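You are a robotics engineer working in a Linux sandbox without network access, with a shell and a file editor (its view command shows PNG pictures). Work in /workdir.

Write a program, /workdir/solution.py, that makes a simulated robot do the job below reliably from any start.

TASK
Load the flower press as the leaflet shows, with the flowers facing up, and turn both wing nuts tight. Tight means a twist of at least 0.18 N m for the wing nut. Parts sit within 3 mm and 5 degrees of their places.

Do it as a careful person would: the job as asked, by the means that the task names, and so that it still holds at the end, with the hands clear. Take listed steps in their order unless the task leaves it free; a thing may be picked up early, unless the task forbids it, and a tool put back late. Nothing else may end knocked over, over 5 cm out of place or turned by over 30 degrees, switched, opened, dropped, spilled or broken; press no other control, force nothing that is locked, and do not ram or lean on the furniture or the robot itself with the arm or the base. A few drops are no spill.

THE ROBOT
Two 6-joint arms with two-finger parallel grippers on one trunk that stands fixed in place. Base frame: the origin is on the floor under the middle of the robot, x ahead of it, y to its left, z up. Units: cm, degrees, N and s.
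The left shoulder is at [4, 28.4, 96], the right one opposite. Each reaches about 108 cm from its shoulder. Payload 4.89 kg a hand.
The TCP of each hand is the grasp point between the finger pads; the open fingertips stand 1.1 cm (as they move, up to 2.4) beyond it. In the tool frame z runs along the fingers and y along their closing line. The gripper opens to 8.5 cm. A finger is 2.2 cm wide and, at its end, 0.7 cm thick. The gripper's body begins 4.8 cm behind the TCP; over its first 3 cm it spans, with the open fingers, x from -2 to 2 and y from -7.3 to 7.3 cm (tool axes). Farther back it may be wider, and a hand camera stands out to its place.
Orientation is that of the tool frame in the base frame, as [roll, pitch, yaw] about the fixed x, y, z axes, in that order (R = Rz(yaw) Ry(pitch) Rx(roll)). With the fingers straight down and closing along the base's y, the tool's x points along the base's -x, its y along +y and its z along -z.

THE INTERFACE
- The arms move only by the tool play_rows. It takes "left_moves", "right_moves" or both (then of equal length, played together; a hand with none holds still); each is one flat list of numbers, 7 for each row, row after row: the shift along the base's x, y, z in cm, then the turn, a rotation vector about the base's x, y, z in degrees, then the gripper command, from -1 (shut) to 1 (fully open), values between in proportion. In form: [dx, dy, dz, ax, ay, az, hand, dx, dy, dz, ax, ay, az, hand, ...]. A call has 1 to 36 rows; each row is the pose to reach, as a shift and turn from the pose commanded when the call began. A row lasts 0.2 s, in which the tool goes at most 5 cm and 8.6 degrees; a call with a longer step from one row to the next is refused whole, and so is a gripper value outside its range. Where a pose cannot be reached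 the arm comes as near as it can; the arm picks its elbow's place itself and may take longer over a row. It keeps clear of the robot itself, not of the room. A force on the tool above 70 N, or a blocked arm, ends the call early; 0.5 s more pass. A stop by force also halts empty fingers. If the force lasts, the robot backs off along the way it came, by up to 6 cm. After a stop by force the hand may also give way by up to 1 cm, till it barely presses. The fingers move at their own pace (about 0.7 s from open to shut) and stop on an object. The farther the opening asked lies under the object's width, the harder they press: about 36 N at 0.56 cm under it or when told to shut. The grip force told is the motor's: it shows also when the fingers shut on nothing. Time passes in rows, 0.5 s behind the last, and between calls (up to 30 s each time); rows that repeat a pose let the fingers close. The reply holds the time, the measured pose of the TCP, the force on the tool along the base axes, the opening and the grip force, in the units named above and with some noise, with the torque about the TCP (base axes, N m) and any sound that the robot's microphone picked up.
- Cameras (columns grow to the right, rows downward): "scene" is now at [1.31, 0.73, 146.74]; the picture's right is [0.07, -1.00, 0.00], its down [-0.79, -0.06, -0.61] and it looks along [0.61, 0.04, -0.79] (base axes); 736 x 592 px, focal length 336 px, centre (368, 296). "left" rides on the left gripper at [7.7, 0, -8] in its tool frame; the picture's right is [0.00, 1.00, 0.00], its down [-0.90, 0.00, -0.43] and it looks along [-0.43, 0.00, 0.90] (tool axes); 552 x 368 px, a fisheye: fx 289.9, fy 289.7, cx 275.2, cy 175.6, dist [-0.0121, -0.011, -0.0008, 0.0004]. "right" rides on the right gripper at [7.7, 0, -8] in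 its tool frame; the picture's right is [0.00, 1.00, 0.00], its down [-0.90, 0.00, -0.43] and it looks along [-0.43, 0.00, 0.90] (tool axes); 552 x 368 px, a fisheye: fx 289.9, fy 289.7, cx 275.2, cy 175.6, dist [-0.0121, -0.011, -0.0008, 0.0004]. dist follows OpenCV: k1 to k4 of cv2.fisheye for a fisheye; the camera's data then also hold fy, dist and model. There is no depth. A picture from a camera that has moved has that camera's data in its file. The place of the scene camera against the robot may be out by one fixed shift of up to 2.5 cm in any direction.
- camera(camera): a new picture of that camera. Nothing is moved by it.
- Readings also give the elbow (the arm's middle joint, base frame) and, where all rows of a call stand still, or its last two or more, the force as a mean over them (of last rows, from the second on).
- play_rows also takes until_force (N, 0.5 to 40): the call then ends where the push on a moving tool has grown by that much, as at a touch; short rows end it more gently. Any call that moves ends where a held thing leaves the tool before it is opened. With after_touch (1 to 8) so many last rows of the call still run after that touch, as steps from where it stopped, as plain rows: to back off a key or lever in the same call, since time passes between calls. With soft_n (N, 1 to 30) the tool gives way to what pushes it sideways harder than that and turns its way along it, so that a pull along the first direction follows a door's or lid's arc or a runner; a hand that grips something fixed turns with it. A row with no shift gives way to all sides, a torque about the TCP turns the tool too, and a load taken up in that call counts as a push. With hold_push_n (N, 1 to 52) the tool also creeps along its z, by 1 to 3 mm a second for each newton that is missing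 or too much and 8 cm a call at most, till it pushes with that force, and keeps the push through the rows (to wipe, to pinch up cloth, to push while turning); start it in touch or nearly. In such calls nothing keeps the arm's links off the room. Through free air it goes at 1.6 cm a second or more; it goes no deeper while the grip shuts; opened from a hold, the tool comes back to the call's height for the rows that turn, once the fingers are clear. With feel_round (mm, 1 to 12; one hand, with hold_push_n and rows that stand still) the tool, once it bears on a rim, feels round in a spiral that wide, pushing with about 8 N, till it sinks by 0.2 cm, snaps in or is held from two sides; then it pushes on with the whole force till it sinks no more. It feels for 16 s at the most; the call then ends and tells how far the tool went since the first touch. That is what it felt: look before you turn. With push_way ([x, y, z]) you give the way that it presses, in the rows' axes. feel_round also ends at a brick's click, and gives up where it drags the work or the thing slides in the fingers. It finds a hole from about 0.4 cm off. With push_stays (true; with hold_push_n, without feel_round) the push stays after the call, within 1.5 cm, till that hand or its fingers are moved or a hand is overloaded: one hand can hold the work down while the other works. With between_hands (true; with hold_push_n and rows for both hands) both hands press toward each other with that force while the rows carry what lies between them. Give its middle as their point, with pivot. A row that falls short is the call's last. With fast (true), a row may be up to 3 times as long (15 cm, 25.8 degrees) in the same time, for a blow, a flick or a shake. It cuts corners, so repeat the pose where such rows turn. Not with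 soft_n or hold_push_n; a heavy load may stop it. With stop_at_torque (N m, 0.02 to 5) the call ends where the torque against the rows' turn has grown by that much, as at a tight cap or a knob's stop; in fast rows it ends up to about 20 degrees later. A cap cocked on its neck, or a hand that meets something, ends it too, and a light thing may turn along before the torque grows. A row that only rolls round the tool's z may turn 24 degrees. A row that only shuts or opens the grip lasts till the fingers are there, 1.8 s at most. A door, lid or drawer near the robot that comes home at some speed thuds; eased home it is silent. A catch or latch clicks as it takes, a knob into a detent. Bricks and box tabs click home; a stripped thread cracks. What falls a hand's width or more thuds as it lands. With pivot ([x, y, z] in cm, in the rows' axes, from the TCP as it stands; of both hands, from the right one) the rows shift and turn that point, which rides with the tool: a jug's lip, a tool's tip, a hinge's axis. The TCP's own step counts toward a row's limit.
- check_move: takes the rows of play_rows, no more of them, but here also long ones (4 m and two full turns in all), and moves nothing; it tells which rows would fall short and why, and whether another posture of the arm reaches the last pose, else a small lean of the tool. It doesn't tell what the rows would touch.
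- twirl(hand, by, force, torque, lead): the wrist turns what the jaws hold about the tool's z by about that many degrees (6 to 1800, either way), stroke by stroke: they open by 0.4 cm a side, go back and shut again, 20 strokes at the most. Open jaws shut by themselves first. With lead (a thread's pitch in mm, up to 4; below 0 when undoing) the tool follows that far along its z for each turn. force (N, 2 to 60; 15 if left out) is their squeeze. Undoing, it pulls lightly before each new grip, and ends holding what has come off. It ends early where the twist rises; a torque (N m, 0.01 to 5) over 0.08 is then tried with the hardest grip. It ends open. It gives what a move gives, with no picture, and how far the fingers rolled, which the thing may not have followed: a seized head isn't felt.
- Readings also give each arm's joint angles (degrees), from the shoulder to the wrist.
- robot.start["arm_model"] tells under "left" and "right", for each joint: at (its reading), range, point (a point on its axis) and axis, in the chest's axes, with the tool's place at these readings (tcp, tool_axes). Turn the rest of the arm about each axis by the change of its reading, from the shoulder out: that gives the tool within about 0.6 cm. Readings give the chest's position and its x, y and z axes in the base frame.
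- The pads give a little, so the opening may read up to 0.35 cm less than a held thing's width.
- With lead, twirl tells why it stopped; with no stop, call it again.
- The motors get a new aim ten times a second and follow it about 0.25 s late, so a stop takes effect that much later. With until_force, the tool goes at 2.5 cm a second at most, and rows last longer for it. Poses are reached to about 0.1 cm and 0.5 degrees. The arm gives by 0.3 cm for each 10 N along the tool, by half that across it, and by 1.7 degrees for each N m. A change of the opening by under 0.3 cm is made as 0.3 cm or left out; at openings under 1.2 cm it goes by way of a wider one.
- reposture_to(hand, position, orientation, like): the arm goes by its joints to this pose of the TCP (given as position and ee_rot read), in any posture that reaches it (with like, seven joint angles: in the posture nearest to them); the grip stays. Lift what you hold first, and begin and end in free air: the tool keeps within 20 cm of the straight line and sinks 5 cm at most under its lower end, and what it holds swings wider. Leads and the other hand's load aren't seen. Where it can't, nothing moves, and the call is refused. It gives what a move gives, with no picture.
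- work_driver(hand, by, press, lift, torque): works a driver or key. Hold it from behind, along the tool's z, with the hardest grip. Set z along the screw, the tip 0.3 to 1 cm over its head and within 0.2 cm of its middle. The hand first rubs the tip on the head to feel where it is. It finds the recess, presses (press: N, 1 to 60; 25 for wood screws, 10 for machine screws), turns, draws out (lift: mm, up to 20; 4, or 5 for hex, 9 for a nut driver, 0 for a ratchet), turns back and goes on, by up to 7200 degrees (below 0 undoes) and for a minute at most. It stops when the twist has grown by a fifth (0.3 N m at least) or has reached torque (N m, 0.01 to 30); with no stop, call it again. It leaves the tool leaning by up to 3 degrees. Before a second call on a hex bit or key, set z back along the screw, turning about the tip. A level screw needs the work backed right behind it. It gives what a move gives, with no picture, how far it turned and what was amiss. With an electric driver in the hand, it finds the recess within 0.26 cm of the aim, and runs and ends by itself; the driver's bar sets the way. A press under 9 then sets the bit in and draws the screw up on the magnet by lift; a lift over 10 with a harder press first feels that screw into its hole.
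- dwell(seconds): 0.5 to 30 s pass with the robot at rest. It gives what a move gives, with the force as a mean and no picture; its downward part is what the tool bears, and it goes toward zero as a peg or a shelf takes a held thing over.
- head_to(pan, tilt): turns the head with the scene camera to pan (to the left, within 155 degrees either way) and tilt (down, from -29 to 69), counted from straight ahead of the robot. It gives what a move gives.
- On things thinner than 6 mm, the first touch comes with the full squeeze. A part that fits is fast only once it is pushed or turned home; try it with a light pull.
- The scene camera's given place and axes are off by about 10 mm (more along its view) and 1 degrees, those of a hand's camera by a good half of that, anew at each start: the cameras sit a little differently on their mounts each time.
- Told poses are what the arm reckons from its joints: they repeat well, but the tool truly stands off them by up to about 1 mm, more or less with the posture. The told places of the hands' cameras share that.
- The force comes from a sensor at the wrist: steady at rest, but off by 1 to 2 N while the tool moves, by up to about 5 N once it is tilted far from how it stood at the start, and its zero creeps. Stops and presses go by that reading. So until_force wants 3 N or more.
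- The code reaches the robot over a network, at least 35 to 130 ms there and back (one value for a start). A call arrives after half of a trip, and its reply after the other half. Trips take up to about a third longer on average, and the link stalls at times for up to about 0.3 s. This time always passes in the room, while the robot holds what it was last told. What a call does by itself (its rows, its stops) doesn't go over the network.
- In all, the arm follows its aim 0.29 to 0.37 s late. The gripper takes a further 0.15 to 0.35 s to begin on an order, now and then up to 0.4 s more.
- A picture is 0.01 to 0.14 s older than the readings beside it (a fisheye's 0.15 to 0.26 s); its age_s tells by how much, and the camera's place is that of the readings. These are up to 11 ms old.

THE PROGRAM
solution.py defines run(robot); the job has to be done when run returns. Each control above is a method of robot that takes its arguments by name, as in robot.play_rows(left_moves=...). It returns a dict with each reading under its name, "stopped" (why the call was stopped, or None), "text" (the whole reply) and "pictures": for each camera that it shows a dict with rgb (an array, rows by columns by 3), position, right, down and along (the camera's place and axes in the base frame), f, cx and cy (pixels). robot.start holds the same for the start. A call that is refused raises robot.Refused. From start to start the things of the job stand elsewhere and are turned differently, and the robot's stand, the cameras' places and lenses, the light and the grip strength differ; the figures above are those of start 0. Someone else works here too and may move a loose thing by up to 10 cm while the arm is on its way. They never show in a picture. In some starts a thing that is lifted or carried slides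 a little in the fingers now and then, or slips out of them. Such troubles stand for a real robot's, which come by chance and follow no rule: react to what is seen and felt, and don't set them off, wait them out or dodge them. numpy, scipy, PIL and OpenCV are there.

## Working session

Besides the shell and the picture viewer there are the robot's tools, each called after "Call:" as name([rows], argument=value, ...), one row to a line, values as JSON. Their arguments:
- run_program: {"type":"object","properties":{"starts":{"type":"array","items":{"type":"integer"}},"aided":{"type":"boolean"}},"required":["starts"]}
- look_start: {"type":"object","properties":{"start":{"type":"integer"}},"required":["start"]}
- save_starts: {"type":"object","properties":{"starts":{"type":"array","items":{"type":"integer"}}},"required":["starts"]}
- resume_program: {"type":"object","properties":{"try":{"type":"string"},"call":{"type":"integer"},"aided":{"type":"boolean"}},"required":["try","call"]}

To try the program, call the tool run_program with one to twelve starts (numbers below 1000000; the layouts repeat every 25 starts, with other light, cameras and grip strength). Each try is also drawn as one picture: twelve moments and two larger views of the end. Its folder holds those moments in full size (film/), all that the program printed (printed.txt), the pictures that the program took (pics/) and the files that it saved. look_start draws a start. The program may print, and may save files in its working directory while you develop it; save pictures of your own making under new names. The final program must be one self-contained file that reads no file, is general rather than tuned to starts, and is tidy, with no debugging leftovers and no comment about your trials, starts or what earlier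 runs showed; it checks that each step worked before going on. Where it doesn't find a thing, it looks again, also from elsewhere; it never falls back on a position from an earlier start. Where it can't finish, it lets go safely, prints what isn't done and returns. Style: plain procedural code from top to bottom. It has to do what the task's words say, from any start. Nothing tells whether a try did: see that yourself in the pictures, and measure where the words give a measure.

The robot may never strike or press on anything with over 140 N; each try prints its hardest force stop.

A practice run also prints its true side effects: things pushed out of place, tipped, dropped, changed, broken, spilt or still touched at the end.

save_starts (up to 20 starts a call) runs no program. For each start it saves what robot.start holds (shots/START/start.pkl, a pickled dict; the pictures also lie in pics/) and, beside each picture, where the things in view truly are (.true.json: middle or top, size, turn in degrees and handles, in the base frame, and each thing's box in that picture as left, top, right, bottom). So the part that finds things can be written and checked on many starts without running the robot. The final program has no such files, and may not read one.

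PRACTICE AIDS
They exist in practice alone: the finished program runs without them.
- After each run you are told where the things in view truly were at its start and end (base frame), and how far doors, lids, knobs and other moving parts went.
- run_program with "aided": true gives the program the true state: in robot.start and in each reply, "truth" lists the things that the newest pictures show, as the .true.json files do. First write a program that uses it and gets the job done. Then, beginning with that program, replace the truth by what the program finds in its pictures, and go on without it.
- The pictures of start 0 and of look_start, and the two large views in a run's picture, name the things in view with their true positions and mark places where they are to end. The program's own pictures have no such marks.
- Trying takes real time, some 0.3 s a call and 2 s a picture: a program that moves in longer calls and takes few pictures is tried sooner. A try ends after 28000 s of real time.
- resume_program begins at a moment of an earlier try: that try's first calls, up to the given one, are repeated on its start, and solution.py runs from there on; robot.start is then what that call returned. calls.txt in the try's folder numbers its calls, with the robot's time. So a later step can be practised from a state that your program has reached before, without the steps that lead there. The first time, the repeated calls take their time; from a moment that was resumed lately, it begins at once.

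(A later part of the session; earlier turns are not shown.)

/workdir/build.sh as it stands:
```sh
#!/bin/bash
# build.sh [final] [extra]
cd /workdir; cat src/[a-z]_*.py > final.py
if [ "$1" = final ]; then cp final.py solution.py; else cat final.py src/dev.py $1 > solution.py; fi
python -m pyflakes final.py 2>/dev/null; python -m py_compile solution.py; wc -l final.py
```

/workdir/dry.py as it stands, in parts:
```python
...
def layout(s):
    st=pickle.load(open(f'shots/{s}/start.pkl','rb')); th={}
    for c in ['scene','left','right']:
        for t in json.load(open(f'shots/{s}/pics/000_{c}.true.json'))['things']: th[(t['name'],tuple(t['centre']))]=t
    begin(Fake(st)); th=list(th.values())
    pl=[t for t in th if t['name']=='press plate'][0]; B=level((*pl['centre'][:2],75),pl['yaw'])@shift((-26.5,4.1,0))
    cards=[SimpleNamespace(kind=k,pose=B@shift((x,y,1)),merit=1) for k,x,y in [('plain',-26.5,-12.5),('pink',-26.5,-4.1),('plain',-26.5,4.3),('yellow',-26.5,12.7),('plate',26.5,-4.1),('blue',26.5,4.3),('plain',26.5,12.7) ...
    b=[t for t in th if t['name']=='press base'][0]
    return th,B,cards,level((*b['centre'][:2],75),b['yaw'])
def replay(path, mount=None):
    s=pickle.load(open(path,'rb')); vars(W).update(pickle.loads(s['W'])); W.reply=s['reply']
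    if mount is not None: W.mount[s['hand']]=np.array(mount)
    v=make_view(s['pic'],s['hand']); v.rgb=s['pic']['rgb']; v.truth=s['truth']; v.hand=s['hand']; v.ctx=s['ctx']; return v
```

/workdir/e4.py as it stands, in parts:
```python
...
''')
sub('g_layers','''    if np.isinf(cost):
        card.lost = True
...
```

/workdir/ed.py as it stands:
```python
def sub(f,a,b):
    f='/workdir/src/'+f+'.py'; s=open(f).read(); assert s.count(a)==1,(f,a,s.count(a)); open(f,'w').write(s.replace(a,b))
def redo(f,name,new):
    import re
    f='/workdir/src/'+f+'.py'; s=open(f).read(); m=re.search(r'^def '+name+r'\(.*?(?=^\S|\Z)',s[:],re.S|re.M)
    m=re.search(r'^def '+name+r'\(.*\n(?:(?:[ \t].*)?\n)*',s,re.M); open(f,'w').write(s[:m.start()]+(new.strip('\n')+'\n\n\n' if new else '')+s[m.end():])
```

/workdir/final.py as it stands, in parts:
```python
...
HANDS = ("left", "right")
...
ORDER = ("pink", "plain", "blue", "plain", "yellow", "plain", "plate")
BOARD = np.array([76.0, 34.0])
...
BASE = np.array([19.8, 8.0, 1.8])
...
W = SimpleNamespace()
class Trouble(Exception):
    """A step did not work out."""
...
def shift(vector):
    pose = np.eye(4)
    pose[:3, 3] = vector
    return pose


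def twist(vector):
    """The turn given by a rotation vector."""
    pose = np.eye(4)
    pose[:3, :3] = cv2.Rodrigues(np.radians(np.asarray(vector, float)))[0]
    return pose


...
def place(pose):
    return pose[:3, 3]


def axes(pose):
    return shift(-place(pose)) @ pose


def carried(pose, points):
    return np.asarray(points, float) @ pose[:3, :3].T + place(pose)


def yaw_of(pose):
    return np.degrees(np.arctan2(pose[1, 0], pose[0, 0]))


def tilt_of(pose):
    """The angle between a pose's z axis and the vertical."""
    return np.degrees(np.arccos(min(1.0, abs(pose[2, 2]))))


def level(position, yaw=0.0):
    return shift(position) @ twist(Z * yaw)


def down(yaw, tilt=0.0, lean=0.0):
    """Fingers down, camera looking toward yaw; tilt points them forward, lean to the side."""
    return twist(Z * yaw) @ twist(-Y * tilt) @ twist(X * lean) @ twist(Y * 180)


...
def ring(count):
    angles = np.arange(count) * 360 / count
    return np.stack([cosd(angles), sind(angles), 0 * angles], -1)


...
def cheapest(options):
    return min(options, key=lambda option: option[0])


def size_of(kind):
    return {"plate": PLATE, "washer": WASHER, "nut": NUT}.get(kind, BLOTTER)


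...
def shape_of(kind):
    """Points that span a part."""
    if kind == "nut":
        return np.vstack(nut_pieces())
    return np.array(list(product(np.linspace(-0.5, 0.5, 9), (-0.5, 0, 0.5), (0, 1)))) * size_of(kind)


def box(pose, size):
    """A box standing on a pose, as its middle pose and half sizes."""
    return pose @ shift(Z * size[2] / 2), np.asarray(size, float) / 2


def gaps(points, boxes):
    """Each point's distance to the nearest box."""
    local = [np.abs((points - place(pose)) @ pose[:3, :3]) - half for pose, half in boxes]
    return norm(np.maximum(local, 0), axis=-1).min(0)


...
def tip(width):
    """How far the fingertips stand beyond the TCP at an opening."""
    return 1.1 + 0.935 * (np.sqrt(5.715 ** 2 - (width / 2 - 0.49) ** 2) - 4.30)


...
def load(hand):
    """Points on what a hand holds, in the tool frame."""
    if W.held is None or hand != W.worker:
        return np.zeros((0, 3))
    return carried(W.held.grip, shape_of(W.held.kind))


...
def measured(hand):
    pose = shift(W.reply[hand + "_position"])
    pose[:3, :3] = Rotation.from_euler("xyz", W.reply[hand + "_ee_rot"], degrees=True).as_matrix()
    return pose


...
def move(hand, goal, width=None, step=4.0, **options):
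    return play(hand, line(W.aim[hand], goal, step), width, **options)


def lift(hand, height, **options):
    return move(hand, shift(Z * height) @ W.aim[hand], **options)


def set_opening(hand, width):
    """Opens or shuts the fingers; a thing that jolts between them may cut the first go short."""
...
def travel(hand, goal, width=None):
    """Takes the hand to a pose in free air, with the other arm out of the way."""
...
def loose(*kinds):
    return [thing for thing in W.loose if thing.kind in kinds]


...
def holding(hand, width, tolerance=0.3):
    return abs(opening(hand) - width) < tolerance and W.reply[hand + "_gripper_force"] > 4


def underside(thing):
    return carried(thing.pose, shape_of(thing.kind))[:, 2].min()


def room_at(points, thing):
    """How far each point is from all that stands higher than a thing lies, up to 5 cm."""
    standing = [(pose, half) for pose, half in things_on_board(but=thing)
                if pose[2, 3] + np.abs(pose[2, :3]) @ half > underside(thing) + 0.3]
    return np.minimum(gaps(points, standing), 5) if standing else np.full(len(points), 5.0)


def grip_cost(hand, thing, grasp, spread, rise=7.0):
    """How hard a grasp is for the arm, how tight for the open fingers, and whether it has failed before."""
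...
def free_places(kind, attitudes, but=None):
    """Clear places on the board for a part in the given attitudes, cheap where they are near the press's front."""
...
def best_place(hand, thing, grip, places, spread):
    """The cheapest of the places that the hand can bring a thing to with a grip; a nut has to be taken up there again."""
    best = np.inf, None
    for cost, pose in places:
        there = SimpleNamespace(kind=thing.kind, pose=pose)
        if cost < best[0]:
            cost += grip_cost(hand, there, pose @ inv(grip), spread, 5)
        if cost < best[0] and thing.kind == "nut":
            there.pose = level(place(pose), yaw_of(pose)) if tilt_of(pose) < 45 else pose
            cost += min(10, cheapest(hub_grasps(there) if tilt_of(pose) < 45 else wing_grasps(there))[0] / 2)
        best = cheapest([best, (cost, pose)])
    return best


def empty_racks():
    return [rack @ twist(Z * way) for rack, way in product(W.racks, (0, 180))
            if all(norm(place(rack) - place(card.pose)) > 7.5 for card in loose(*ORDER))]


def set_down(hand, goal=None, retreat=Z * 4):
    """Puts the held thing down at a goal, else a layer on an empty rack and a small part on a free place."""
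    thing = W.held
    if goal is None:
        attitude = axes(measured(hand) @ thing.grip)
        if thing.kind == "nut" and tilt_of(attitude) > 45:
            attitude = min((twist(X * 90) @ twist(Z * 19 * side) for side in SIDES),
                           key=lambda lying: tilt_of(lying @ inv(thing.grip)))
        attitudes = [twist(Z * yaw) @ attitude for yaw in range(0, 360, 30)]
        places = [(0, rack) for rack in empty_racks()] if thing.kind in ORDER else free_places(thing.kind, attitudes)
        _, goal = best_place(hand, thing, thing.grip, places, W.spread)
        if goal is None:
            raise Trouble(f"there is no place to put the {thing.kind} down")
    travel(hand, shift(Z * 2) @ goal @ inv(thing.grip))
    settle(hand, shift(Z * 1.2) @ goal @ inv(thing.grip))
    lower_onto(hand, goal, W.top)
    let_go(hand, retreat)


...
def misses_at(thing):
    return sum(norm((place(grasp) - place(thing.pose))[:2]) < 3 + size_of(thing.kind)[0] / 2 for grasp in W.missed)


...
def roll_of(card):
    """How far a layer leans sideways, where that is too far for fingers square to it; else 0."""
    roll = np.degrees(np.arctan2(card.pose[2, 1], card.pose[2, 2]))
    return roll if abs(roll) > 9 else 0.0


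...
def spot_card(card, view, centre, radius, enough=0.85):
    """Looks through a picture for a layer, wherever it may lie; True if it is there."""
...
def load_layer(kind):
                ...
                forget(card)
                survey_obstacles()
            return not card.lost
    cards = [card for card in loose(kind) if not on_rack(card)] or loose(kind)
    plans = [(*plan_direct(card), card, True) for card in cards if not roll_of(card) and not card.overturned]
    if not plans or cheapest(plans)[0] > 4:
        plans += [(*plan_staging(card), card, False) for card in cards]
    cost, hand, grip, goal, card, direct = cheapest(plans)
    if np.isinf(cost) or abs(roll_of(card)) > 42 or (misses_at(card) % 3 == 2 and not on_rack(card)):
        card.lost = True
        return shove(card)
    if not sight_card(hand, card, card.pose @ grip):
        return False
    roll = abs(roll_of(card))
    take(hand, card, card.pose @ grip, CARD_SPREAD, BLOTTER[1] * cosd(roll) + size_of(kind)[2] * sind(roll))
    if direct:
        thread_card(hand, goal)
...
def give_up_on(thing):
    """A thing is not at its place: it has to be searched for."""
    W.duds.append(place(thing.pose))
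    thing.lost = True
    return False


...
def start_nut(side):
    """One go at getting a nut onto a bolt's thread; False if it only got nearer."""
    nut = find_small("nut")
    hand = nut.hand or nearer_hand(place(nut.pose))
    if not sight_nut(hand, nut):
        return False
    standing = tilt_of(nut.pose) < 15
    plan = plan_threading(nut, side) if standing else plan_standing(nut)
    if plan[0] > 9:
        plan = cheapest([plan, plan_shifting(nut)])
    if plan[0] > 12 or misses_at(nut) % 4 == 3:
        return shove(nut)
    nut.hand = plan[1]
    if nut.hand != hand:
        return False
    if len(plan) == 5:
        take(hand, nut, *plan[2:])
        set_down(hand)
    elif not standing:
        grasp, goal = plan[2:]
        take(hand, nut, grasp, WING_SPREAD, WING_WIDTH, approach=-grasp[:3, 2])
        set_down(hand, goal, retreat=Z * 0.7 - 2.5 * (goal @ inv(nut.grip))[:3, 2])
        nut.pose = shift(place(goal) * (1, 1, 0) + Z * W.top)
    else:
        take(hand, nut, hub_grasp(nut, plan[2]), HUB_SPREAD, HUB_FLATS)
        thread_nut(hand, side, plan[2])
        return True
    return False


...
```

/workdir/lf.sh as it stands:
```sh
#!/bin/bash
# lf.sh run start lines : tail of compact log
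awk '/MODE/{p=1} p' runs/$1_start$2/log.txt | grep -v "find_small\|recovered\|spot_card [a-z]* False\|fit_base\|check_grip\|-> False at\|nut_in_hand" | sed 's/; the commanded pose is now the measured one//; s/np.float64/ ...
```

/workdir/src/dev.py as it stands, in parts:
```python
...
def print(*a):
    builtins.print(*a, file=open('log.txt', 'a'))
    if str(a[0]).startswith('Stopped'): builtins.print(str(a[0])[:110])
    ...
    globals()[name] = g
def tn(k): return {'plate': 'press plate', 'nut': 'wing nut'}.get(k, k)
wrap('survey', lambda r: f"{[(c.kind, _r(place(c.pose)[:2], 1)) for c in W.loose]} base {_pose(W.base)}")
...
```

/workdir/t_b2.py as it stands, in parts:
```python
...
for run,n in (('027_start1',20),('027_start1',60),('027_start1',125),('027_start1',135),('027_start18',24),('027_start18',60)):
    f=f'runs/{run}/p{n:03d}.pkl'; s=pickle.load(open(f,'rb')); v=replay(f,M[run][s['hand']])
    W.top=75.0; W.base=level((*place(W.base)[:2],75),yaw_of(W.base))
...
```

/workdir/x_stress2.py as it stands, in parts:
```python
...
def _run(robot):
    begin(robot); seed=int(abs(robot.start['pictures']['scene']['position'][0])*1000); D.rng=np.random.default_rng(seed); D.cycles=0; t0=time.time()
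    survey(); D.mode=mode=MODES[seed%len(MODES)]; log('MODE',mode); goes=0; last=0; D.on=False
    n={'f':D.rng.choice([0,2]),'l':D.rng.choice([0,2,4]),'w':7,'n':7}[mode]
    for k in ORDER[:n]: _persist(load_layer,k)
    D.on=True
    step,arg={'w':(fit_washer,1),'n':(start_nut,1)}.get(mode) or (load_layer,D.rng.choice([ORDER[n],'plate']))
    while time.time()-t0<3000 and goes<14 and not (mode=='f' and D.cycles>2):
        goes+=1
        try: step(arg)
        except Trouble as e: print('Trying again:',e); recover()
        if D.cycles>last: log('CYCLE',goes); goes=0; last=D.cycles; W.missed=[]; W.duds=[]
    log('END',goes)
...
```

```bash
cd /workdir && awk '/MODE/{p=1} p' runs/042_start245/log.txt | grep -v "find_small\|recovered\|spot_card [a-z]* False\|fit_base\|-> False at" | cut -c1-200 | head -24; echo; ./lf.sh 042 246 22
```

```text
[46 p20] MODE f
[48 p21] sight_card right plate True [80.87, -17.33, 75.86] y-44.46 t0.0 T[80.9, -17.4, 76.6] y-45.0 t0
[54 p21] take right plate w5.41 f39.1 tilt 0 q[9.0, 50.0, 0.0, 68.0, 117.0, 90.0, 53.0]
[55 p22] check_grip plate d[-0.02, 0.02, -0.14] [0.0, -0.1, 0.1] world [80.9, -17.32, 79.01] y-44.45 t0.0 T[80.9, -17.4, 79.6] y-45.0 t0
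Trying again: there is no place to put the plate down
[70 p22] NOTE heard: thud, thud
[74 p23] spot_card plate True [59.11, -7.62, 74.68] y-22.22 t0.0 T[59.1, -7.5, 75.6] y-22.0 t180
[77 p24] sight_card right plate True OVER [59.07, -7.52, 74.91] y-21.99 t0.0 T[59.1, -7.5, 75.6] y-22.0 t180
[83 p24] take right plate w5.41 f39.4 tilt 0 q[21.0, 33.0, 0.0, 101.0, 134.0, 90.0, 43.0]
[84 p25] check_grip plate d[0.01, 0.04, -0.04] [-0.0, -0.2, 0.0] world [59.08, -7.49, 77.97] y-21.91 t0.0 T[59.1, -7.6, 78.6] y-22.0 t180
Trying again: there is no place to put the plate down
[95 p25] NOTE heard: thud
[101 p27] spot_card plate True [68.35, 17.08, 76.81] y137.29 t3.1 T[68.8, 3.5, 77.4] y-148.0 t0
[105 p28] spot_card plate True [68.49, 3.02, 76.5] y-147.56 t0.0 T[68.8, 3.5, 77.4] y-148.0 t0
[105 p28] sight_card right plate False [68.49, 3.02, 76.5] y-147.56 t0.0 T[68.8, 3.5, 77.4] y-148.0 t0
[107 p29] sight_card right plate True [68.81, 3.5, 76.73] y-147.55 t0.0 T[68.8, 3.5, 77.4] y-148.0 t0
[113 p29] take right plate w5.41 f39.6 tilt 0 q[26.0, 47.0, 0.0, 72.0, 118.0, 90.0, -7.0]
[114 p30] check_grip plate d[0.01, 0.03, -0.02] [-0.0, -0.1, 0.1] world [68.76, 3.51, 79.74] y-147.48 t0.3 T[68.8, 3.4, 80.4] y-148.0 t0
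Trying again: there is no place to put the plate down
[126 p30] NOTE heard: thud
[132 p32] spot_card plate True [67.58, 14.36, 79.32] y-40.54 t10.9 T[56.1, -0.3, 84.5] y-135.0 t90
[136 p33] sight_card right plate False OVER [67.58, 14.36, 79.32] y-40.54 t10.9 T[56.1, -0.2, 84.5] y153.0 t90
[143 p36] spot_card plate True [67.64, 8.52, 80.43] y-47.88 t16.7 T[56.1, -0.3, 84.5] y-135.0 t90
[145 p37] sight_card right plate False OVER [67.64, 8.52, 80.43] y-47.88 t16.7 T[56.1, -0.3, 84.5] y-135.0 t90

Trying again: flipped on purpose
[167 p32] CYCLE 5
[171 p33] spot_card pink True [46.99, 16.6, 76.51] y-46.94 t5.2 T[46.9, 16.6, 76.8] y-46.0 t177
[175 p33] shove pink to [44.94, 18.8, 76.51] y-46.94 t5.2
[177 p34] spot_card pink True [46.9, 16.67, 76.54] y-47.14 t4.4 T[46.9, 16.6, 76.8] y-46.0 t177
[181 p34] shove pink to [44.86, 18.87, 76.54] y-47.14 t4.4
[183 p35] spot_card pink True [46.64, 16.92, 76.62] y-47.06 t4.2 T[46.6, 16.9, 76.8] y-47.0 t177
[187 p35] shove pink to [44.6, 19.12, 76.62] y-47.06 t4.2
[189 p36] spot_card pink True [45.89, 17.69, 76.21] y-47.36 t0.0 T[45.8, 17.7, 76.5] y-47.0 t175
[193 p36] shove pink to [43.86, 19.9, 76.21] y-47.36 t0.0
[195 p37] spot_card pink True [43.02, 21.29, 76.28] y-48.52 t5.1 T[43.0, 21.3, 76.5] y-48.0 t175
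[199 p37] shove pink to [41.03, 23.54, 76.28] y-48.52 t5.1
[201 p38] spot_card pink True [40.21, 24.91, 76.31] y-49.71 t5.2 T[40.2, 24.9, 76.5] y-49.0 t175
[203 p39] sight_card left pink True OVER [40.21, 24.87, 76.32] y-49.79 t9.3 T[40.2, 24.9, 76.5] y-49.0 t175
[210 p39] take left pink w5.4 f26.5 tilt 9 q[6.0, 12.0, 0.0, 132.0, 137.0, 84.0, 136.0]
[221 p39] shove pink to [49.1, 18.72, 76.73] y-45.50 t0.3
[223 p40] spot_card pink True [50.14, 19.43, 76.19] y-55.19 t6.4 T[50.1, 19.5, 76.3] y-55.0 t173
[227 p40] shove pink to [47.68, 17.72, 76.19] y-55.19 t6.4
[229 p41] spot_card pink True [46.47, 16.67, 76.13] y-50.96 t7.3 T[46.4, 16.6, 76.3] y-50.0 t173
[233 p41] shove pink to [48.36, 14.34, 76.13] y-50.96 t7.3
[235 p42] spot_card pink True [46.56, 16.61, 75.86] y-50.86 t5.7 T[46.6, 16.5, 76.3] y-50.0 t173
[240 p42] shove pink to [44.24, 14.71, 75.86] y-50.86 t5.7
```

```bash
cd /workdir && for s in 238 239 244; do echo == $s; ./lf.sh 042 $s 34 | sed 's/nut_pose.*mid/mid/' ; done; sed -n 195,198p runs/042_start247/trace.txt | cut -c1-200
```

```text
== 238
[563 p129] DROP nut [5.35, 5.55, 4.65] y78.73 t0.0
Trying again: dropped on purpose
[569 p129] CYCLE 2
[579 p133] mid[82.49, -3.03, 75.99] roll 38 q-5.00 T[82.5, -3.4, 76.2] y-4.0 t26
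[589 p137] mid[69.41, 5.6, 76.2] roll 27 q0.78 T[69.4, 5.5, 76.2] y-2.0 t27
[589 p137] plan_standing inf None
[589 p137] plan_shifting 0.2 left
Trying again: the fingers did not get hold of the nut
[604 p140] mid[69.4, 5.88, 76.21] roll 27 q0.82 T[69.4, 5.8, 76.2] y12.0 t24
[604 p140] plan_standing inf None
[604 p140] plan_shifting 0.2 left
Trying again: the fingers did not get hold of the nut
[621 p143] mid[69.38, 5.95, 76.21] roll -25 q0.80 T[69.4, 5.8, 76.2] y11.0 t24
[621 p143] plan_standing inf None
[621 p143] plan_shifting 2.1 left
Trying again: the fingers did not get hold of the nut
[637 p146] mid[69.38, 5.99, 76.19] roll -24 q0.82 T[69.3, 5.9, 76.2] y11.0 t23
[637 p146] plan_standing inf None
[637 p146] plan_shifting 2.1 left
[641 p146] shove nut to [66.82, 5.47, 75.27] y-169.40 t24.4
[648 p149] mid[69.4, 6.01, 76.2] roll 18 q0.85 T[69.3, 5.9, 76.2] y14.0 t20
[648 p149] plan_standing inf None
[648 p149] plan_shifting 2.0 left
Trying again: the fingers did not get hold of the nut
[667 p152] mid[69.38, 6.0, 76.19] roll 21 q0.84 T[69.3, 5.9, 76.2] y14.0 t19
[667 p152] plan_standing inf None
[667 p152] plan_shifting 2.5 left
Trying again: the fingers did not get hold of the nut
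[683 p155] mid[69.36, 6.05, 76.18] roll 20 q0.85 T[69.3, 5.9, 76.2] y15.0 t19
[683 p155] plan_standing inf None
[683 p155] plan_shifting 2.6 left
Trying again: the fingers did not get hold of the nut
[698 p158] mid[69.37, 6.08, 76.18] roll 21 q0.86 T[69.3, 6.0, 76.2] y16.0 t19
[698 p158] plan_standing inf None
== 239
[525 p129] DROP nut [-5.51, 5.48, 2.27] y-130.98 t0.1
Trying again: dropped on purpose
[531 p129] CYCLE 6
[539 p133] mid[72.57, -28.83, 74.97] roll 2 q0.42 T[72.1, -27.4, 75.3] y-45.0 t21
[547 p137] mid[72.46, -28.93, 75.13] roll 5 q0.43 T[72.1, -27.4, 75.3] y-45.0 t21
[551 p137] shove nut to [74.76, -31.35, 75.51] y-78.48 t66.3
[559 p141] mid[72.03, -27.39, 75.35] roll 11 q0.67 T[72.1, -27.4, 75.3] y-45.0 t21
[559 p141] plan_standing inf None
[559 p141] plan_shifting 4.9 right
Trying again: the fingers did not get hold of the nut
[576 p144] mid[72.01, -27.64, 75.27] roll 22 q0.71 T[72.0, -27.7, 75.3] y-29.0 t22
[576 p144] plan_standing inf None
[576 p144] plan_shifting 8.0 right
Trying again: the fingers did not get hold of the nut
[590 p147] mid[71.98, -27.79, 75.27] roll -23 q0.70 T[72.0, -27.8, 75.3] y-22.0 t22
[590 p147] plan_standing inf None
[590 p147] plan_shifting 11.4 right
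[594 p147] shove nut to [73.18, -25.05, 74.4] y-21.69 t23.2
[600 p150] mid[72.94, -28.58, 75.18] roll -54 q-0.92 T[72.1, -27.7, 75.3] y-23.0 t20
[608 p154] mid[72.05, -27.68, 75.3] roll 19 q0.74 T[72.1, -27.7, 75.3] y-23.0 t20
[608 p154] plan_standing inf None
[608 p154] plan_shifting 2.3 right
Trying again: the fingers did not get hold of the nut
[624 p157] mid[72.03, -27.81, 75.31] roll -21 q0.72 T[72.1, -27.8, 75.3] y-17.0 t20
[624 p157] plan_standing inf None
[624 p157] plan_shifting 10.5 right
Trying again: the fingers did not get hold of the nut
[639 p160] mid[72.09, -27.67, 75.22] roll -17 q0.71 T[72.1, -27.7, 75.3] y-22.0 t18
[639 p160] plan_standing inf None
[639 p160] plan_shifting 14.0 right
[643 p160] shove nut to [73.38, -24.95, 74.33] y-20.98 t17.6
[643 p160] END 9
[643 p160] real time 3023 cpu 123
== 244
[362 p77] DROP nut [4.34, 6.0, 4.0] y37.05 t0.1
Trying again: dropped on purpose
[368 p77] CYCLE 2
[378 p81] mid[59.06, -37.2, 76.0] roll 0 q0.88 T[59.0, -37.2, 76.0] y-1.0 t0
[378 p81] plan_threading (inf, 'left', -22.5)
[378 p81] plan_shifting inf left
[382 p81] shove nut to [59.48, -34.23, 74.94] y-1.71 t0.0
[389 p84] mid[58.87, -37.2, 76.09] roll 0 q0.86 T[58.9, -37.1, 76.0] y-9.0 t0
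[389 p84] plan_threading (inf, 'left', -22.5)
[389 p84] plan_shifting inf left
[393 p84] shove nut to [60.71, -34.83, 74.94] y170.17 t0.0
[400 p87] mid[58.86, -37.23, 76.05] roll 0 q0.84 T[58.8, -37.2, 76.0] y-12.0 t0
[400 p87] plan_threading (inf, 'left', -22.5)
[400 p87] plan_shifting inf left
[404 p87] shove nut to [60.71, -34.87, 74.94] y167.09 t0.0
[411 p90] mid[58.86, -37.24, 76.04] roll 0 q0.83 T[58.8, -37.2, 76.0] y-11.0 t0
[411 p90] plan_threading (inf, 'left', -22.5)
[411 p90] plan_shifting inf left
[415 p90] shove nut to [60.7, -34.88, 74.94] y-11.33 t0.0
[422 p93] mid[58.83, -37.27, 75.99] roll 0 q0.80 T[58.8, -37.2, 76.0] y-13.0 t0
[422 p93] plan_threading (inf, 'left', -22.5)
[422 p93] plan_shifting inf left
[426 p93] shove nut to [59.24, -34.3, 74.94] y166.35 t0.0
[434 p96] mid[58.83, -37.23, 76.09] roll 0 q0.87 T[58.8, -37.2, 76.0] y-12.0 t0
[434 p96] plan_threading (inf, 'left', -22.5)
[434 p96] plan_shifting inf left
[438 p96] shove nut to [60.67, -34.86, 74.94] y167.08 t0.0
[445 p99] mid[58.79, -37.24, 75.97] roll 0 q0.82 T[58.8, -37.2, 76.0] y-19.0 t0
[445 p99] plan_threading (inf, 'left', -22.5)
[445 p99] plan_shifting inf left
[449 p99] shove nut to [60.64, -34.87, 74.94] y159.48 t0.0
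[456 p102] mid[58.77, -37.25, 76.0] roll 0 q0.81 T[58.7, -37.2, 76.0] y-23.0 t0
[456 p102] plan_threading (inf, 'left', -22.5)
[456 p102] plan_shifting inf left
195 7.9s 532.1 load_layer/take [('left_moves', 4)] [71.05, 8.49, 77.44] [-179.9, 9.8, 123.2] [-0.1, 1.7, 2.1] [0.05, -0.23, 0.02] 4.03 0.7 
196 9.9s 533.3 recover [('left_moves', 3)] [71.04, 8.48, 77.45] [-179.7, 9.8, 123.2] [-1.1, -0.1, 0.1] [-0.03, -0.1, 0.0] 4.0 0.4 
197 5.4s 535.2 recover [('left_moves', 4)] [71.05, 8.48, 77.46] [-179.7, 9.8, 123.2] [-1.0, -0.2, -0.3] [0.01, -0.13, 0.0] 7.19 0.0 
198 1.3s 536.6 recover [('left_moves', 4)] [71.04, 8.48, 81.42] [-179.7, 9.8, 123.2] [-1.2, -0.5, -0.3] [0.05, -0.16, 0.03] 7.19 0.1 
```

```bash
cd /workdir && python - <<'E'
from ed import *
redo('f_grip','shove','''
def holds_for_shoving(thing, way):
    """Where the fingertips can work on a part to slide it one way: cost, their place, and whether they bear on it."""
    size = size_of(thing.kind)
    middle = carried(thing.pose, Z * size[2] / 2)
    if thing.kind == "nut":
        return [(out, (middle + out * way) * (1, 1, 0) + Z * (underside(thing) + 0.3), False) for out in (0, 0.7)]
    holds = [(3 + out, middle + out * way - Z * 0.5, True) for out in (0.3, 0.75)
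             if thing.kind == "washer" or tilt_of(thing.pose) < 8]
    if thing.kind in ORDER:
        rear = carried(thing.pose, -np.rint(way @ thing.pose[:3, :3]) * size * (0.5, 0.5, 0))
        holds += [(0, (rear - 1.6 * way) * (1, 1, 0) + Z * max(W.top + 0.15, rear[2] - 0.6), False)]
    return holds


def plan_shoving(thing):
    """The best way to slide a part to more room on the board: cost, hand, pose, opening, bearing on it or not, direction."""
    points, plans = carried(thing.pose, shape_of(thing.kind)), []
    heading = yaw_of(thing.pose if thing.kind in ORDER else W.base)
    for way in carried(twist(Z * heading), ring(4 if thing.kind in ORDER else 12)):
        rooms = np.array([room_at(points + far * way, thing) for far in (1, 2.5, 4)])
        astray = gaps(points + 5 * way, [box(W.board @ shift(-Y * 2), (*BOARD - (14, 10), 20))]).mean()
        cost = 3 * astray - rooms.min(1).sum() - 3 * rooms.mean()
        for (extra, spot, bearing), hand, yaw in product(holds_for_shoving(thing, way), HANDS, range(0, 360, 30)):
            pose = shift(spot + Z * tip(0.0)) @ down(heading + yaw)
            spread = (0.8 + 2 * np.abs((points - spot) @ pose[:3, 1]).max()) * (thing.kind == "nut")
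            tried = sum(norm(place(one) - place(pose)) < 0.6 for one in W.missed)
            ease = grip_cost(hand, thing, pose, spread, 4) + grip_cost(hand, thing, shift(5 * way) @ pose, spread, 4) / 2
            plans.append((cost + extra + ease + 3 * tried, hand, pose, spread, bearing, way))
    return cheapest(plans)


def shove(thing):
    """Slides a part that can't be taken where it lies, gently, as the board would slide too."""
    cost, hand, pose, spread, bearing, way = plan_shoving(thing)
    if np.isinf(cost):
        give_up_on(thing)
        raise Trouble(f"the {thing.kind} is out of reach")
    W.missed.append(pose)
    highest = carried(thing.pose, shape_of(thing.kind))[:, 2].max()
    travel(hand, shift(Z * (highest + tip(0.0) + 1.5 - pose[2, 3])) @ pose, spread)
    if move(hand, pose, step=0.2, until_force=4):
        lift(hand, -0.1 if bearing else 0.1)
    set_opening(hand, 0.0)
    move(hand, shift(5 * way) @ W.aim[hand], step=0.4, until_force=5)
    thing.pose = shift((place(W.aim[hand]) - place(pose)) * (0.8, 0.8, 0)) @ thing.pose
    set_opening(hand, spread)
    lift(hand, 4)
    return False
''')
redo('f_grip','empty_racks','''
def empty_racks(but=None):
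    return [rack @ twist(Z * way) for rack, way in product(W.racks, (0, 180))
            if all(norm(place(rack) - place(card.pose)) > 7.5 for card in loose(*ORDER) if card is not but)]
''')
sub('g_layers',"for rack in empty_racks()]\n    best","for rack in empty_racks(but=card)]\n    best")
sub('f_grip','''        if cost < best[0]:
            cost += grip_cost(hand, there, pose @ inv(grip), spread, 5)
''','''        if cost < best[0]:
            cost += grip_cost(hand, there, pose @ inv(grip), spread, 5)
        if cost < best[0] and thing.kind in ORDER and room_at(carried(pose, shape_of(thing.kind)), there).min() < 1:
            continue
''')
sub('f_grip','''    """Puts the held thing down at a goal, else a layer on an empty rack and a small part on a free place."""''','''    """Puts the held thing down at a goal, else on a free place; a layer rather on an empty rack."""''')
sub('f_grip','''        attitude = axes(measured(hand) @ thing.grip)
''','''        attitude = np.eye(4) if thing.kind in ORDER else axes(measured(hand) @ thing.grip)
''')
sub('f_grip','''        places = [(0, rack) for rack in empty_racks()] if thing.kind in ORDER else free_places(thing.kind, attitudes)
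''','''        places = [(-3, rack) for rack in empty_racks() if thing.kind in ORDER] + free_places(thing.kind, attitudes)
''')
sub('g_layers',"abs(roll_of(card)) > 42","abs(roll_of(card)) > 26")
sub('i_nuts',"    if plan[0] > 12 or misses_at(nut) % 4 == 3:","    if plan[0] > 12 or 15 < tilt_of(nut.pose) < 45 or misses_at(nut) % 4 == 3:")
sub('z_run','''            set_down(hand)
    if W.held is not None:''','''            set_down(hand)
    if W.held is not None and holding(hand, thing.width):
        with suppress(Trouble):
            lift(hand, W.top - carried(W.aim[hand], load(hand))[:, 2].min(), step=0.5, until_force=5)
    if W.held is not None:''')
E
./build.sh; cat > t_sh.py <<'E'
exec(open('dry.py').read())
for run,n,kind in (('042_start237',30,'blue'),('042_start240',38,'yellow'),('042_start242',42,'plate'),('042_start243',51,'plate'),('042_start247',65,'blue'),('042_start238',138,'nut'),('042_start244',82,'nut'),('042_start239',142,'nut'),('041_start226',100,'nut'),('041_start233',125,'washer')):
    v=replay(f'runs/{run}/p{n+1 if kind in ORDER else n:03d}.pkl' if 0 else f'runs/{run}/p{n:03d}.pkl')
    name={'plate':'press plate','nut':'wing nut'}.get(kind,kind)
    if kind in ORDER:
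        t=loose(kind)[0]; t.overturned=False; spot_card(t,v,place(t.pose),20)
    else:
        t=min(loose(kind),key=lambda t:norm(place(t.pose)-place(W.base)))
        tr=min([x for x in v.truth if name in x['name']],key=lambda x:norm(x['centre']-place(W.base))); t.pose=level(np.array(tr['centre'])-Z*size_of(kind)[2]/2,tr['yaw'])
    W.missed=[]; t0=time.time(); c,h,p,s,b,w=plan_shoving(t)
    print(run,kind,'local',carried(inv(W.base),place(t.pose)).round(1),'board',carried(inv(W.board),place(t.pose)).round(1),'yaw',round(yaw_of(inv(W.base)@t.pose)),'| cost',round(c,1),h,carried(inv(W.base),place(p)-Z*tip(0)).round(1),round(s,1),b,'way',(w@W.base[:3,:3]).round(1),round(time.time()-t0,1))
E
python t_sh.py
```

```text
2038 final.py
042_start237 blue local [2.6 6.5 1.4] board [-3.5 15.8  1.4] yaw -13 | cost 2.5 left [ 3.6 10.4  0.2] 0.0 False way [-0.2 -1.   0. ] 0.2
042_start240 yellow local [-2.3  7.   1.1] board [-0.8 10.3  1.1] yaw 8 | cost -5.0 left [-13.2   5.5   0.9] 0.0 False way [1.  0.1 0. ] 0.2
042_start242 plate local [-1.9 -4.7  1.6] board [-9.4  4.7  1.6] yaw -2 | cost 5.8 right [ 9.2 -5.1  1.1] 0.0 False way [-1.  0.  0.] 0.2
042_start243 plate local [-2.  -5.   1.2] board [-2.1 -0.2  1.2] yaw 1 | cost -1.1 right [ 9.1 -4.9  0.9] 0.0 False way [-1. -0.  0.] 0.2
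042_start247 blue local [-4.6  5.1  1.2] board [ 0.1 15.4  1.2] yaw 0 | cost 8.6 left [-15.7   5.2   0.6] 0.0 False way [ 1. -0.  0.] 0.2
042_start238 nut local [5.4 5.7 0.3] board [12.7  6.9  0.3] yaw 75 | cost -15.6 right [5.4 5.7 0.6] 2.2 False way [0.5 0.9 0. ] 2.0
042_start244 nut local [4.1 6.  0.1] board [ 4.  14.8  0.1] yaw 29 | cost -7.6 right [4.1 6.  0.4] 4.1 False way [-0.9  0.5  0. ] 1.1
042_start239 nut local [-0.9  7.5 -1.1] board [-0.9 19.7 -1.1] yaw 165 | cost inf left [-0.9  7.5 -0.8] 2.2 False way [ 1. -0.  0.] 0.3
041_start226 nut local [6.1 5.  0.1] board [-1.   0.7  0.1] yaw 8 | cost -17.6 left [6.1 5.7 0.4] 4.4 False way [0. 1. 0.] 2.9
041_start233 washer local [-10.8   0.9   0. ] board [-11.    5.7   0. ] yaw 45 | cost -4.9 left [-11.4   1.2  -0.4] 0.0 True way [-0.9  0.5  0. ] 1.8
```

```bash
cd /workdir && python - <<'E'
from ed import *
sub('f_grip','''        rooms = np.array([room_at(points + far * way, thing) for far in (1, 2.5, 4)])
        astray = gaps(points + 5 * way, [box(W.board @ shift(-Y * 2), (*BOARD - (14, 10), 20))]).mean()
        cost = 3 * astray - rooms.min(1).sum() - 3 * rooms.mean()
''','''        rooms = np.array([room_at(points + far * way, thing) for far in (1, 2.5, 4)])
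        astray = gaps(points + 5 * way, [box(W.board @ shift(-Y * 2), (*BOARD - (14, 10), 20))]).mean()
        to_press = gaps(points + 5 * way, [box(W.base, BASE)]).clip(0, 5).mean()
        cost = 2 * astray - rooms.min(1).sum() - 2 * rooms.mean() - 5 * to_press
''')
E
./build.sh; python t_sh.py
```

```text
2039 final.py
042_start237 blue local [2.6 6.5 1.4] board [-3.5 15.8  1.4] yaw -13 | cost -8.0 left [-8.2  9.1  0.6] 0.0 False way [ 1.  -0.2  0. ] 0.2
042_start240 yellow local [-2.3  7.   1.1] board [-0.8 10.3  1.1] yaw 8 | cost -19.7 left [-13.2   5.5   0.9] 0.0 False way [1.  0.1 0. ] 0.3
042_start242 plate local [-1.9 -4.7  1.6] board [-9.4  4.7  1.6] yaw -2 | cost -8.0 right [ 9.2 -5.1  1.1] 0.0 False way [-1.  0.  0.] 0.2
042_start243 plate local [-2.  -5.   1.2] board [-2.1 -0.2  1.2] yaw 1 | cost -12.9 right [ 9.1 -4.9  0.9] 0.0 False way [-1. -0.  0.] 0.2
042_start247 blue local [-4.6  5.1  1.2] board [ 0.1 15.4  1.2] yaw 0 | cost -3.4 left [-15.7   5.2   0.6] 0.0 False way [ 1. -0.  0.] 0.2
042_start238 nut local [5.4 5.7 0.3] board [12.7  6.9  0.3] yaw 75 | cost -36.8 right [5.4 5.7 0.6] 2.2 False way [0.5 0.9 0. ] 2.1
042_start244 nut local [4.1 6.  0.1] board [ 4.  14.8  0.1] yaw 29 | cost -31.3 right [4.1 6.  0.4] 4.1 False way [-0.5  0.9  0. ] 1.2
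042_start239 nut local [-0.9  7.5 -1.1] board [-0.9 19.7 -1.1] yaw 165 | cost inf left [-0.9  7.5 -0.8] 2.2 False way [ 1. -0.  0.] 0.4
041_start226 nut local [6.1 5.  0.1] board [-1.   0.7  0.1] yaw 8 | cost -39.1 left [6.1 5.7 0.4] 4.4 False way [0. 1. 0.] 2.9
041_start233 washer local [-10.8   0.9   0. ] board [-11.    5.7   0. ] yaw 45 | cost -26.3 left [-11.4   1.2  -0.4] 0.0 True way [-0.9  0.5  0. ] 1.9
```

```bash
cd /workdir && sed -i "s/^MODES=.*/MODES='lnwlfnlw'/; s/seed=int(abs(robot.start\['pictures'\]\['scene'\]\['position'\]\[0\])\*1000)/seed=int(robot.start['pictures']['scene']['rgb'].sum())/; s/n={'f':D.rng.choice(\[0,2\]),'l':D.rng.choice(\[0,2,4\]),'w':7,'n':7}/n={'f':D.rng.choice([0,2]),'l':D.rng.choice([0,2,4]),'w':7,'n':D.rng.choice([2,7])}/" x_stress2.py && ./build.sh x_stress2.py
```

```text
2039 final.py
```

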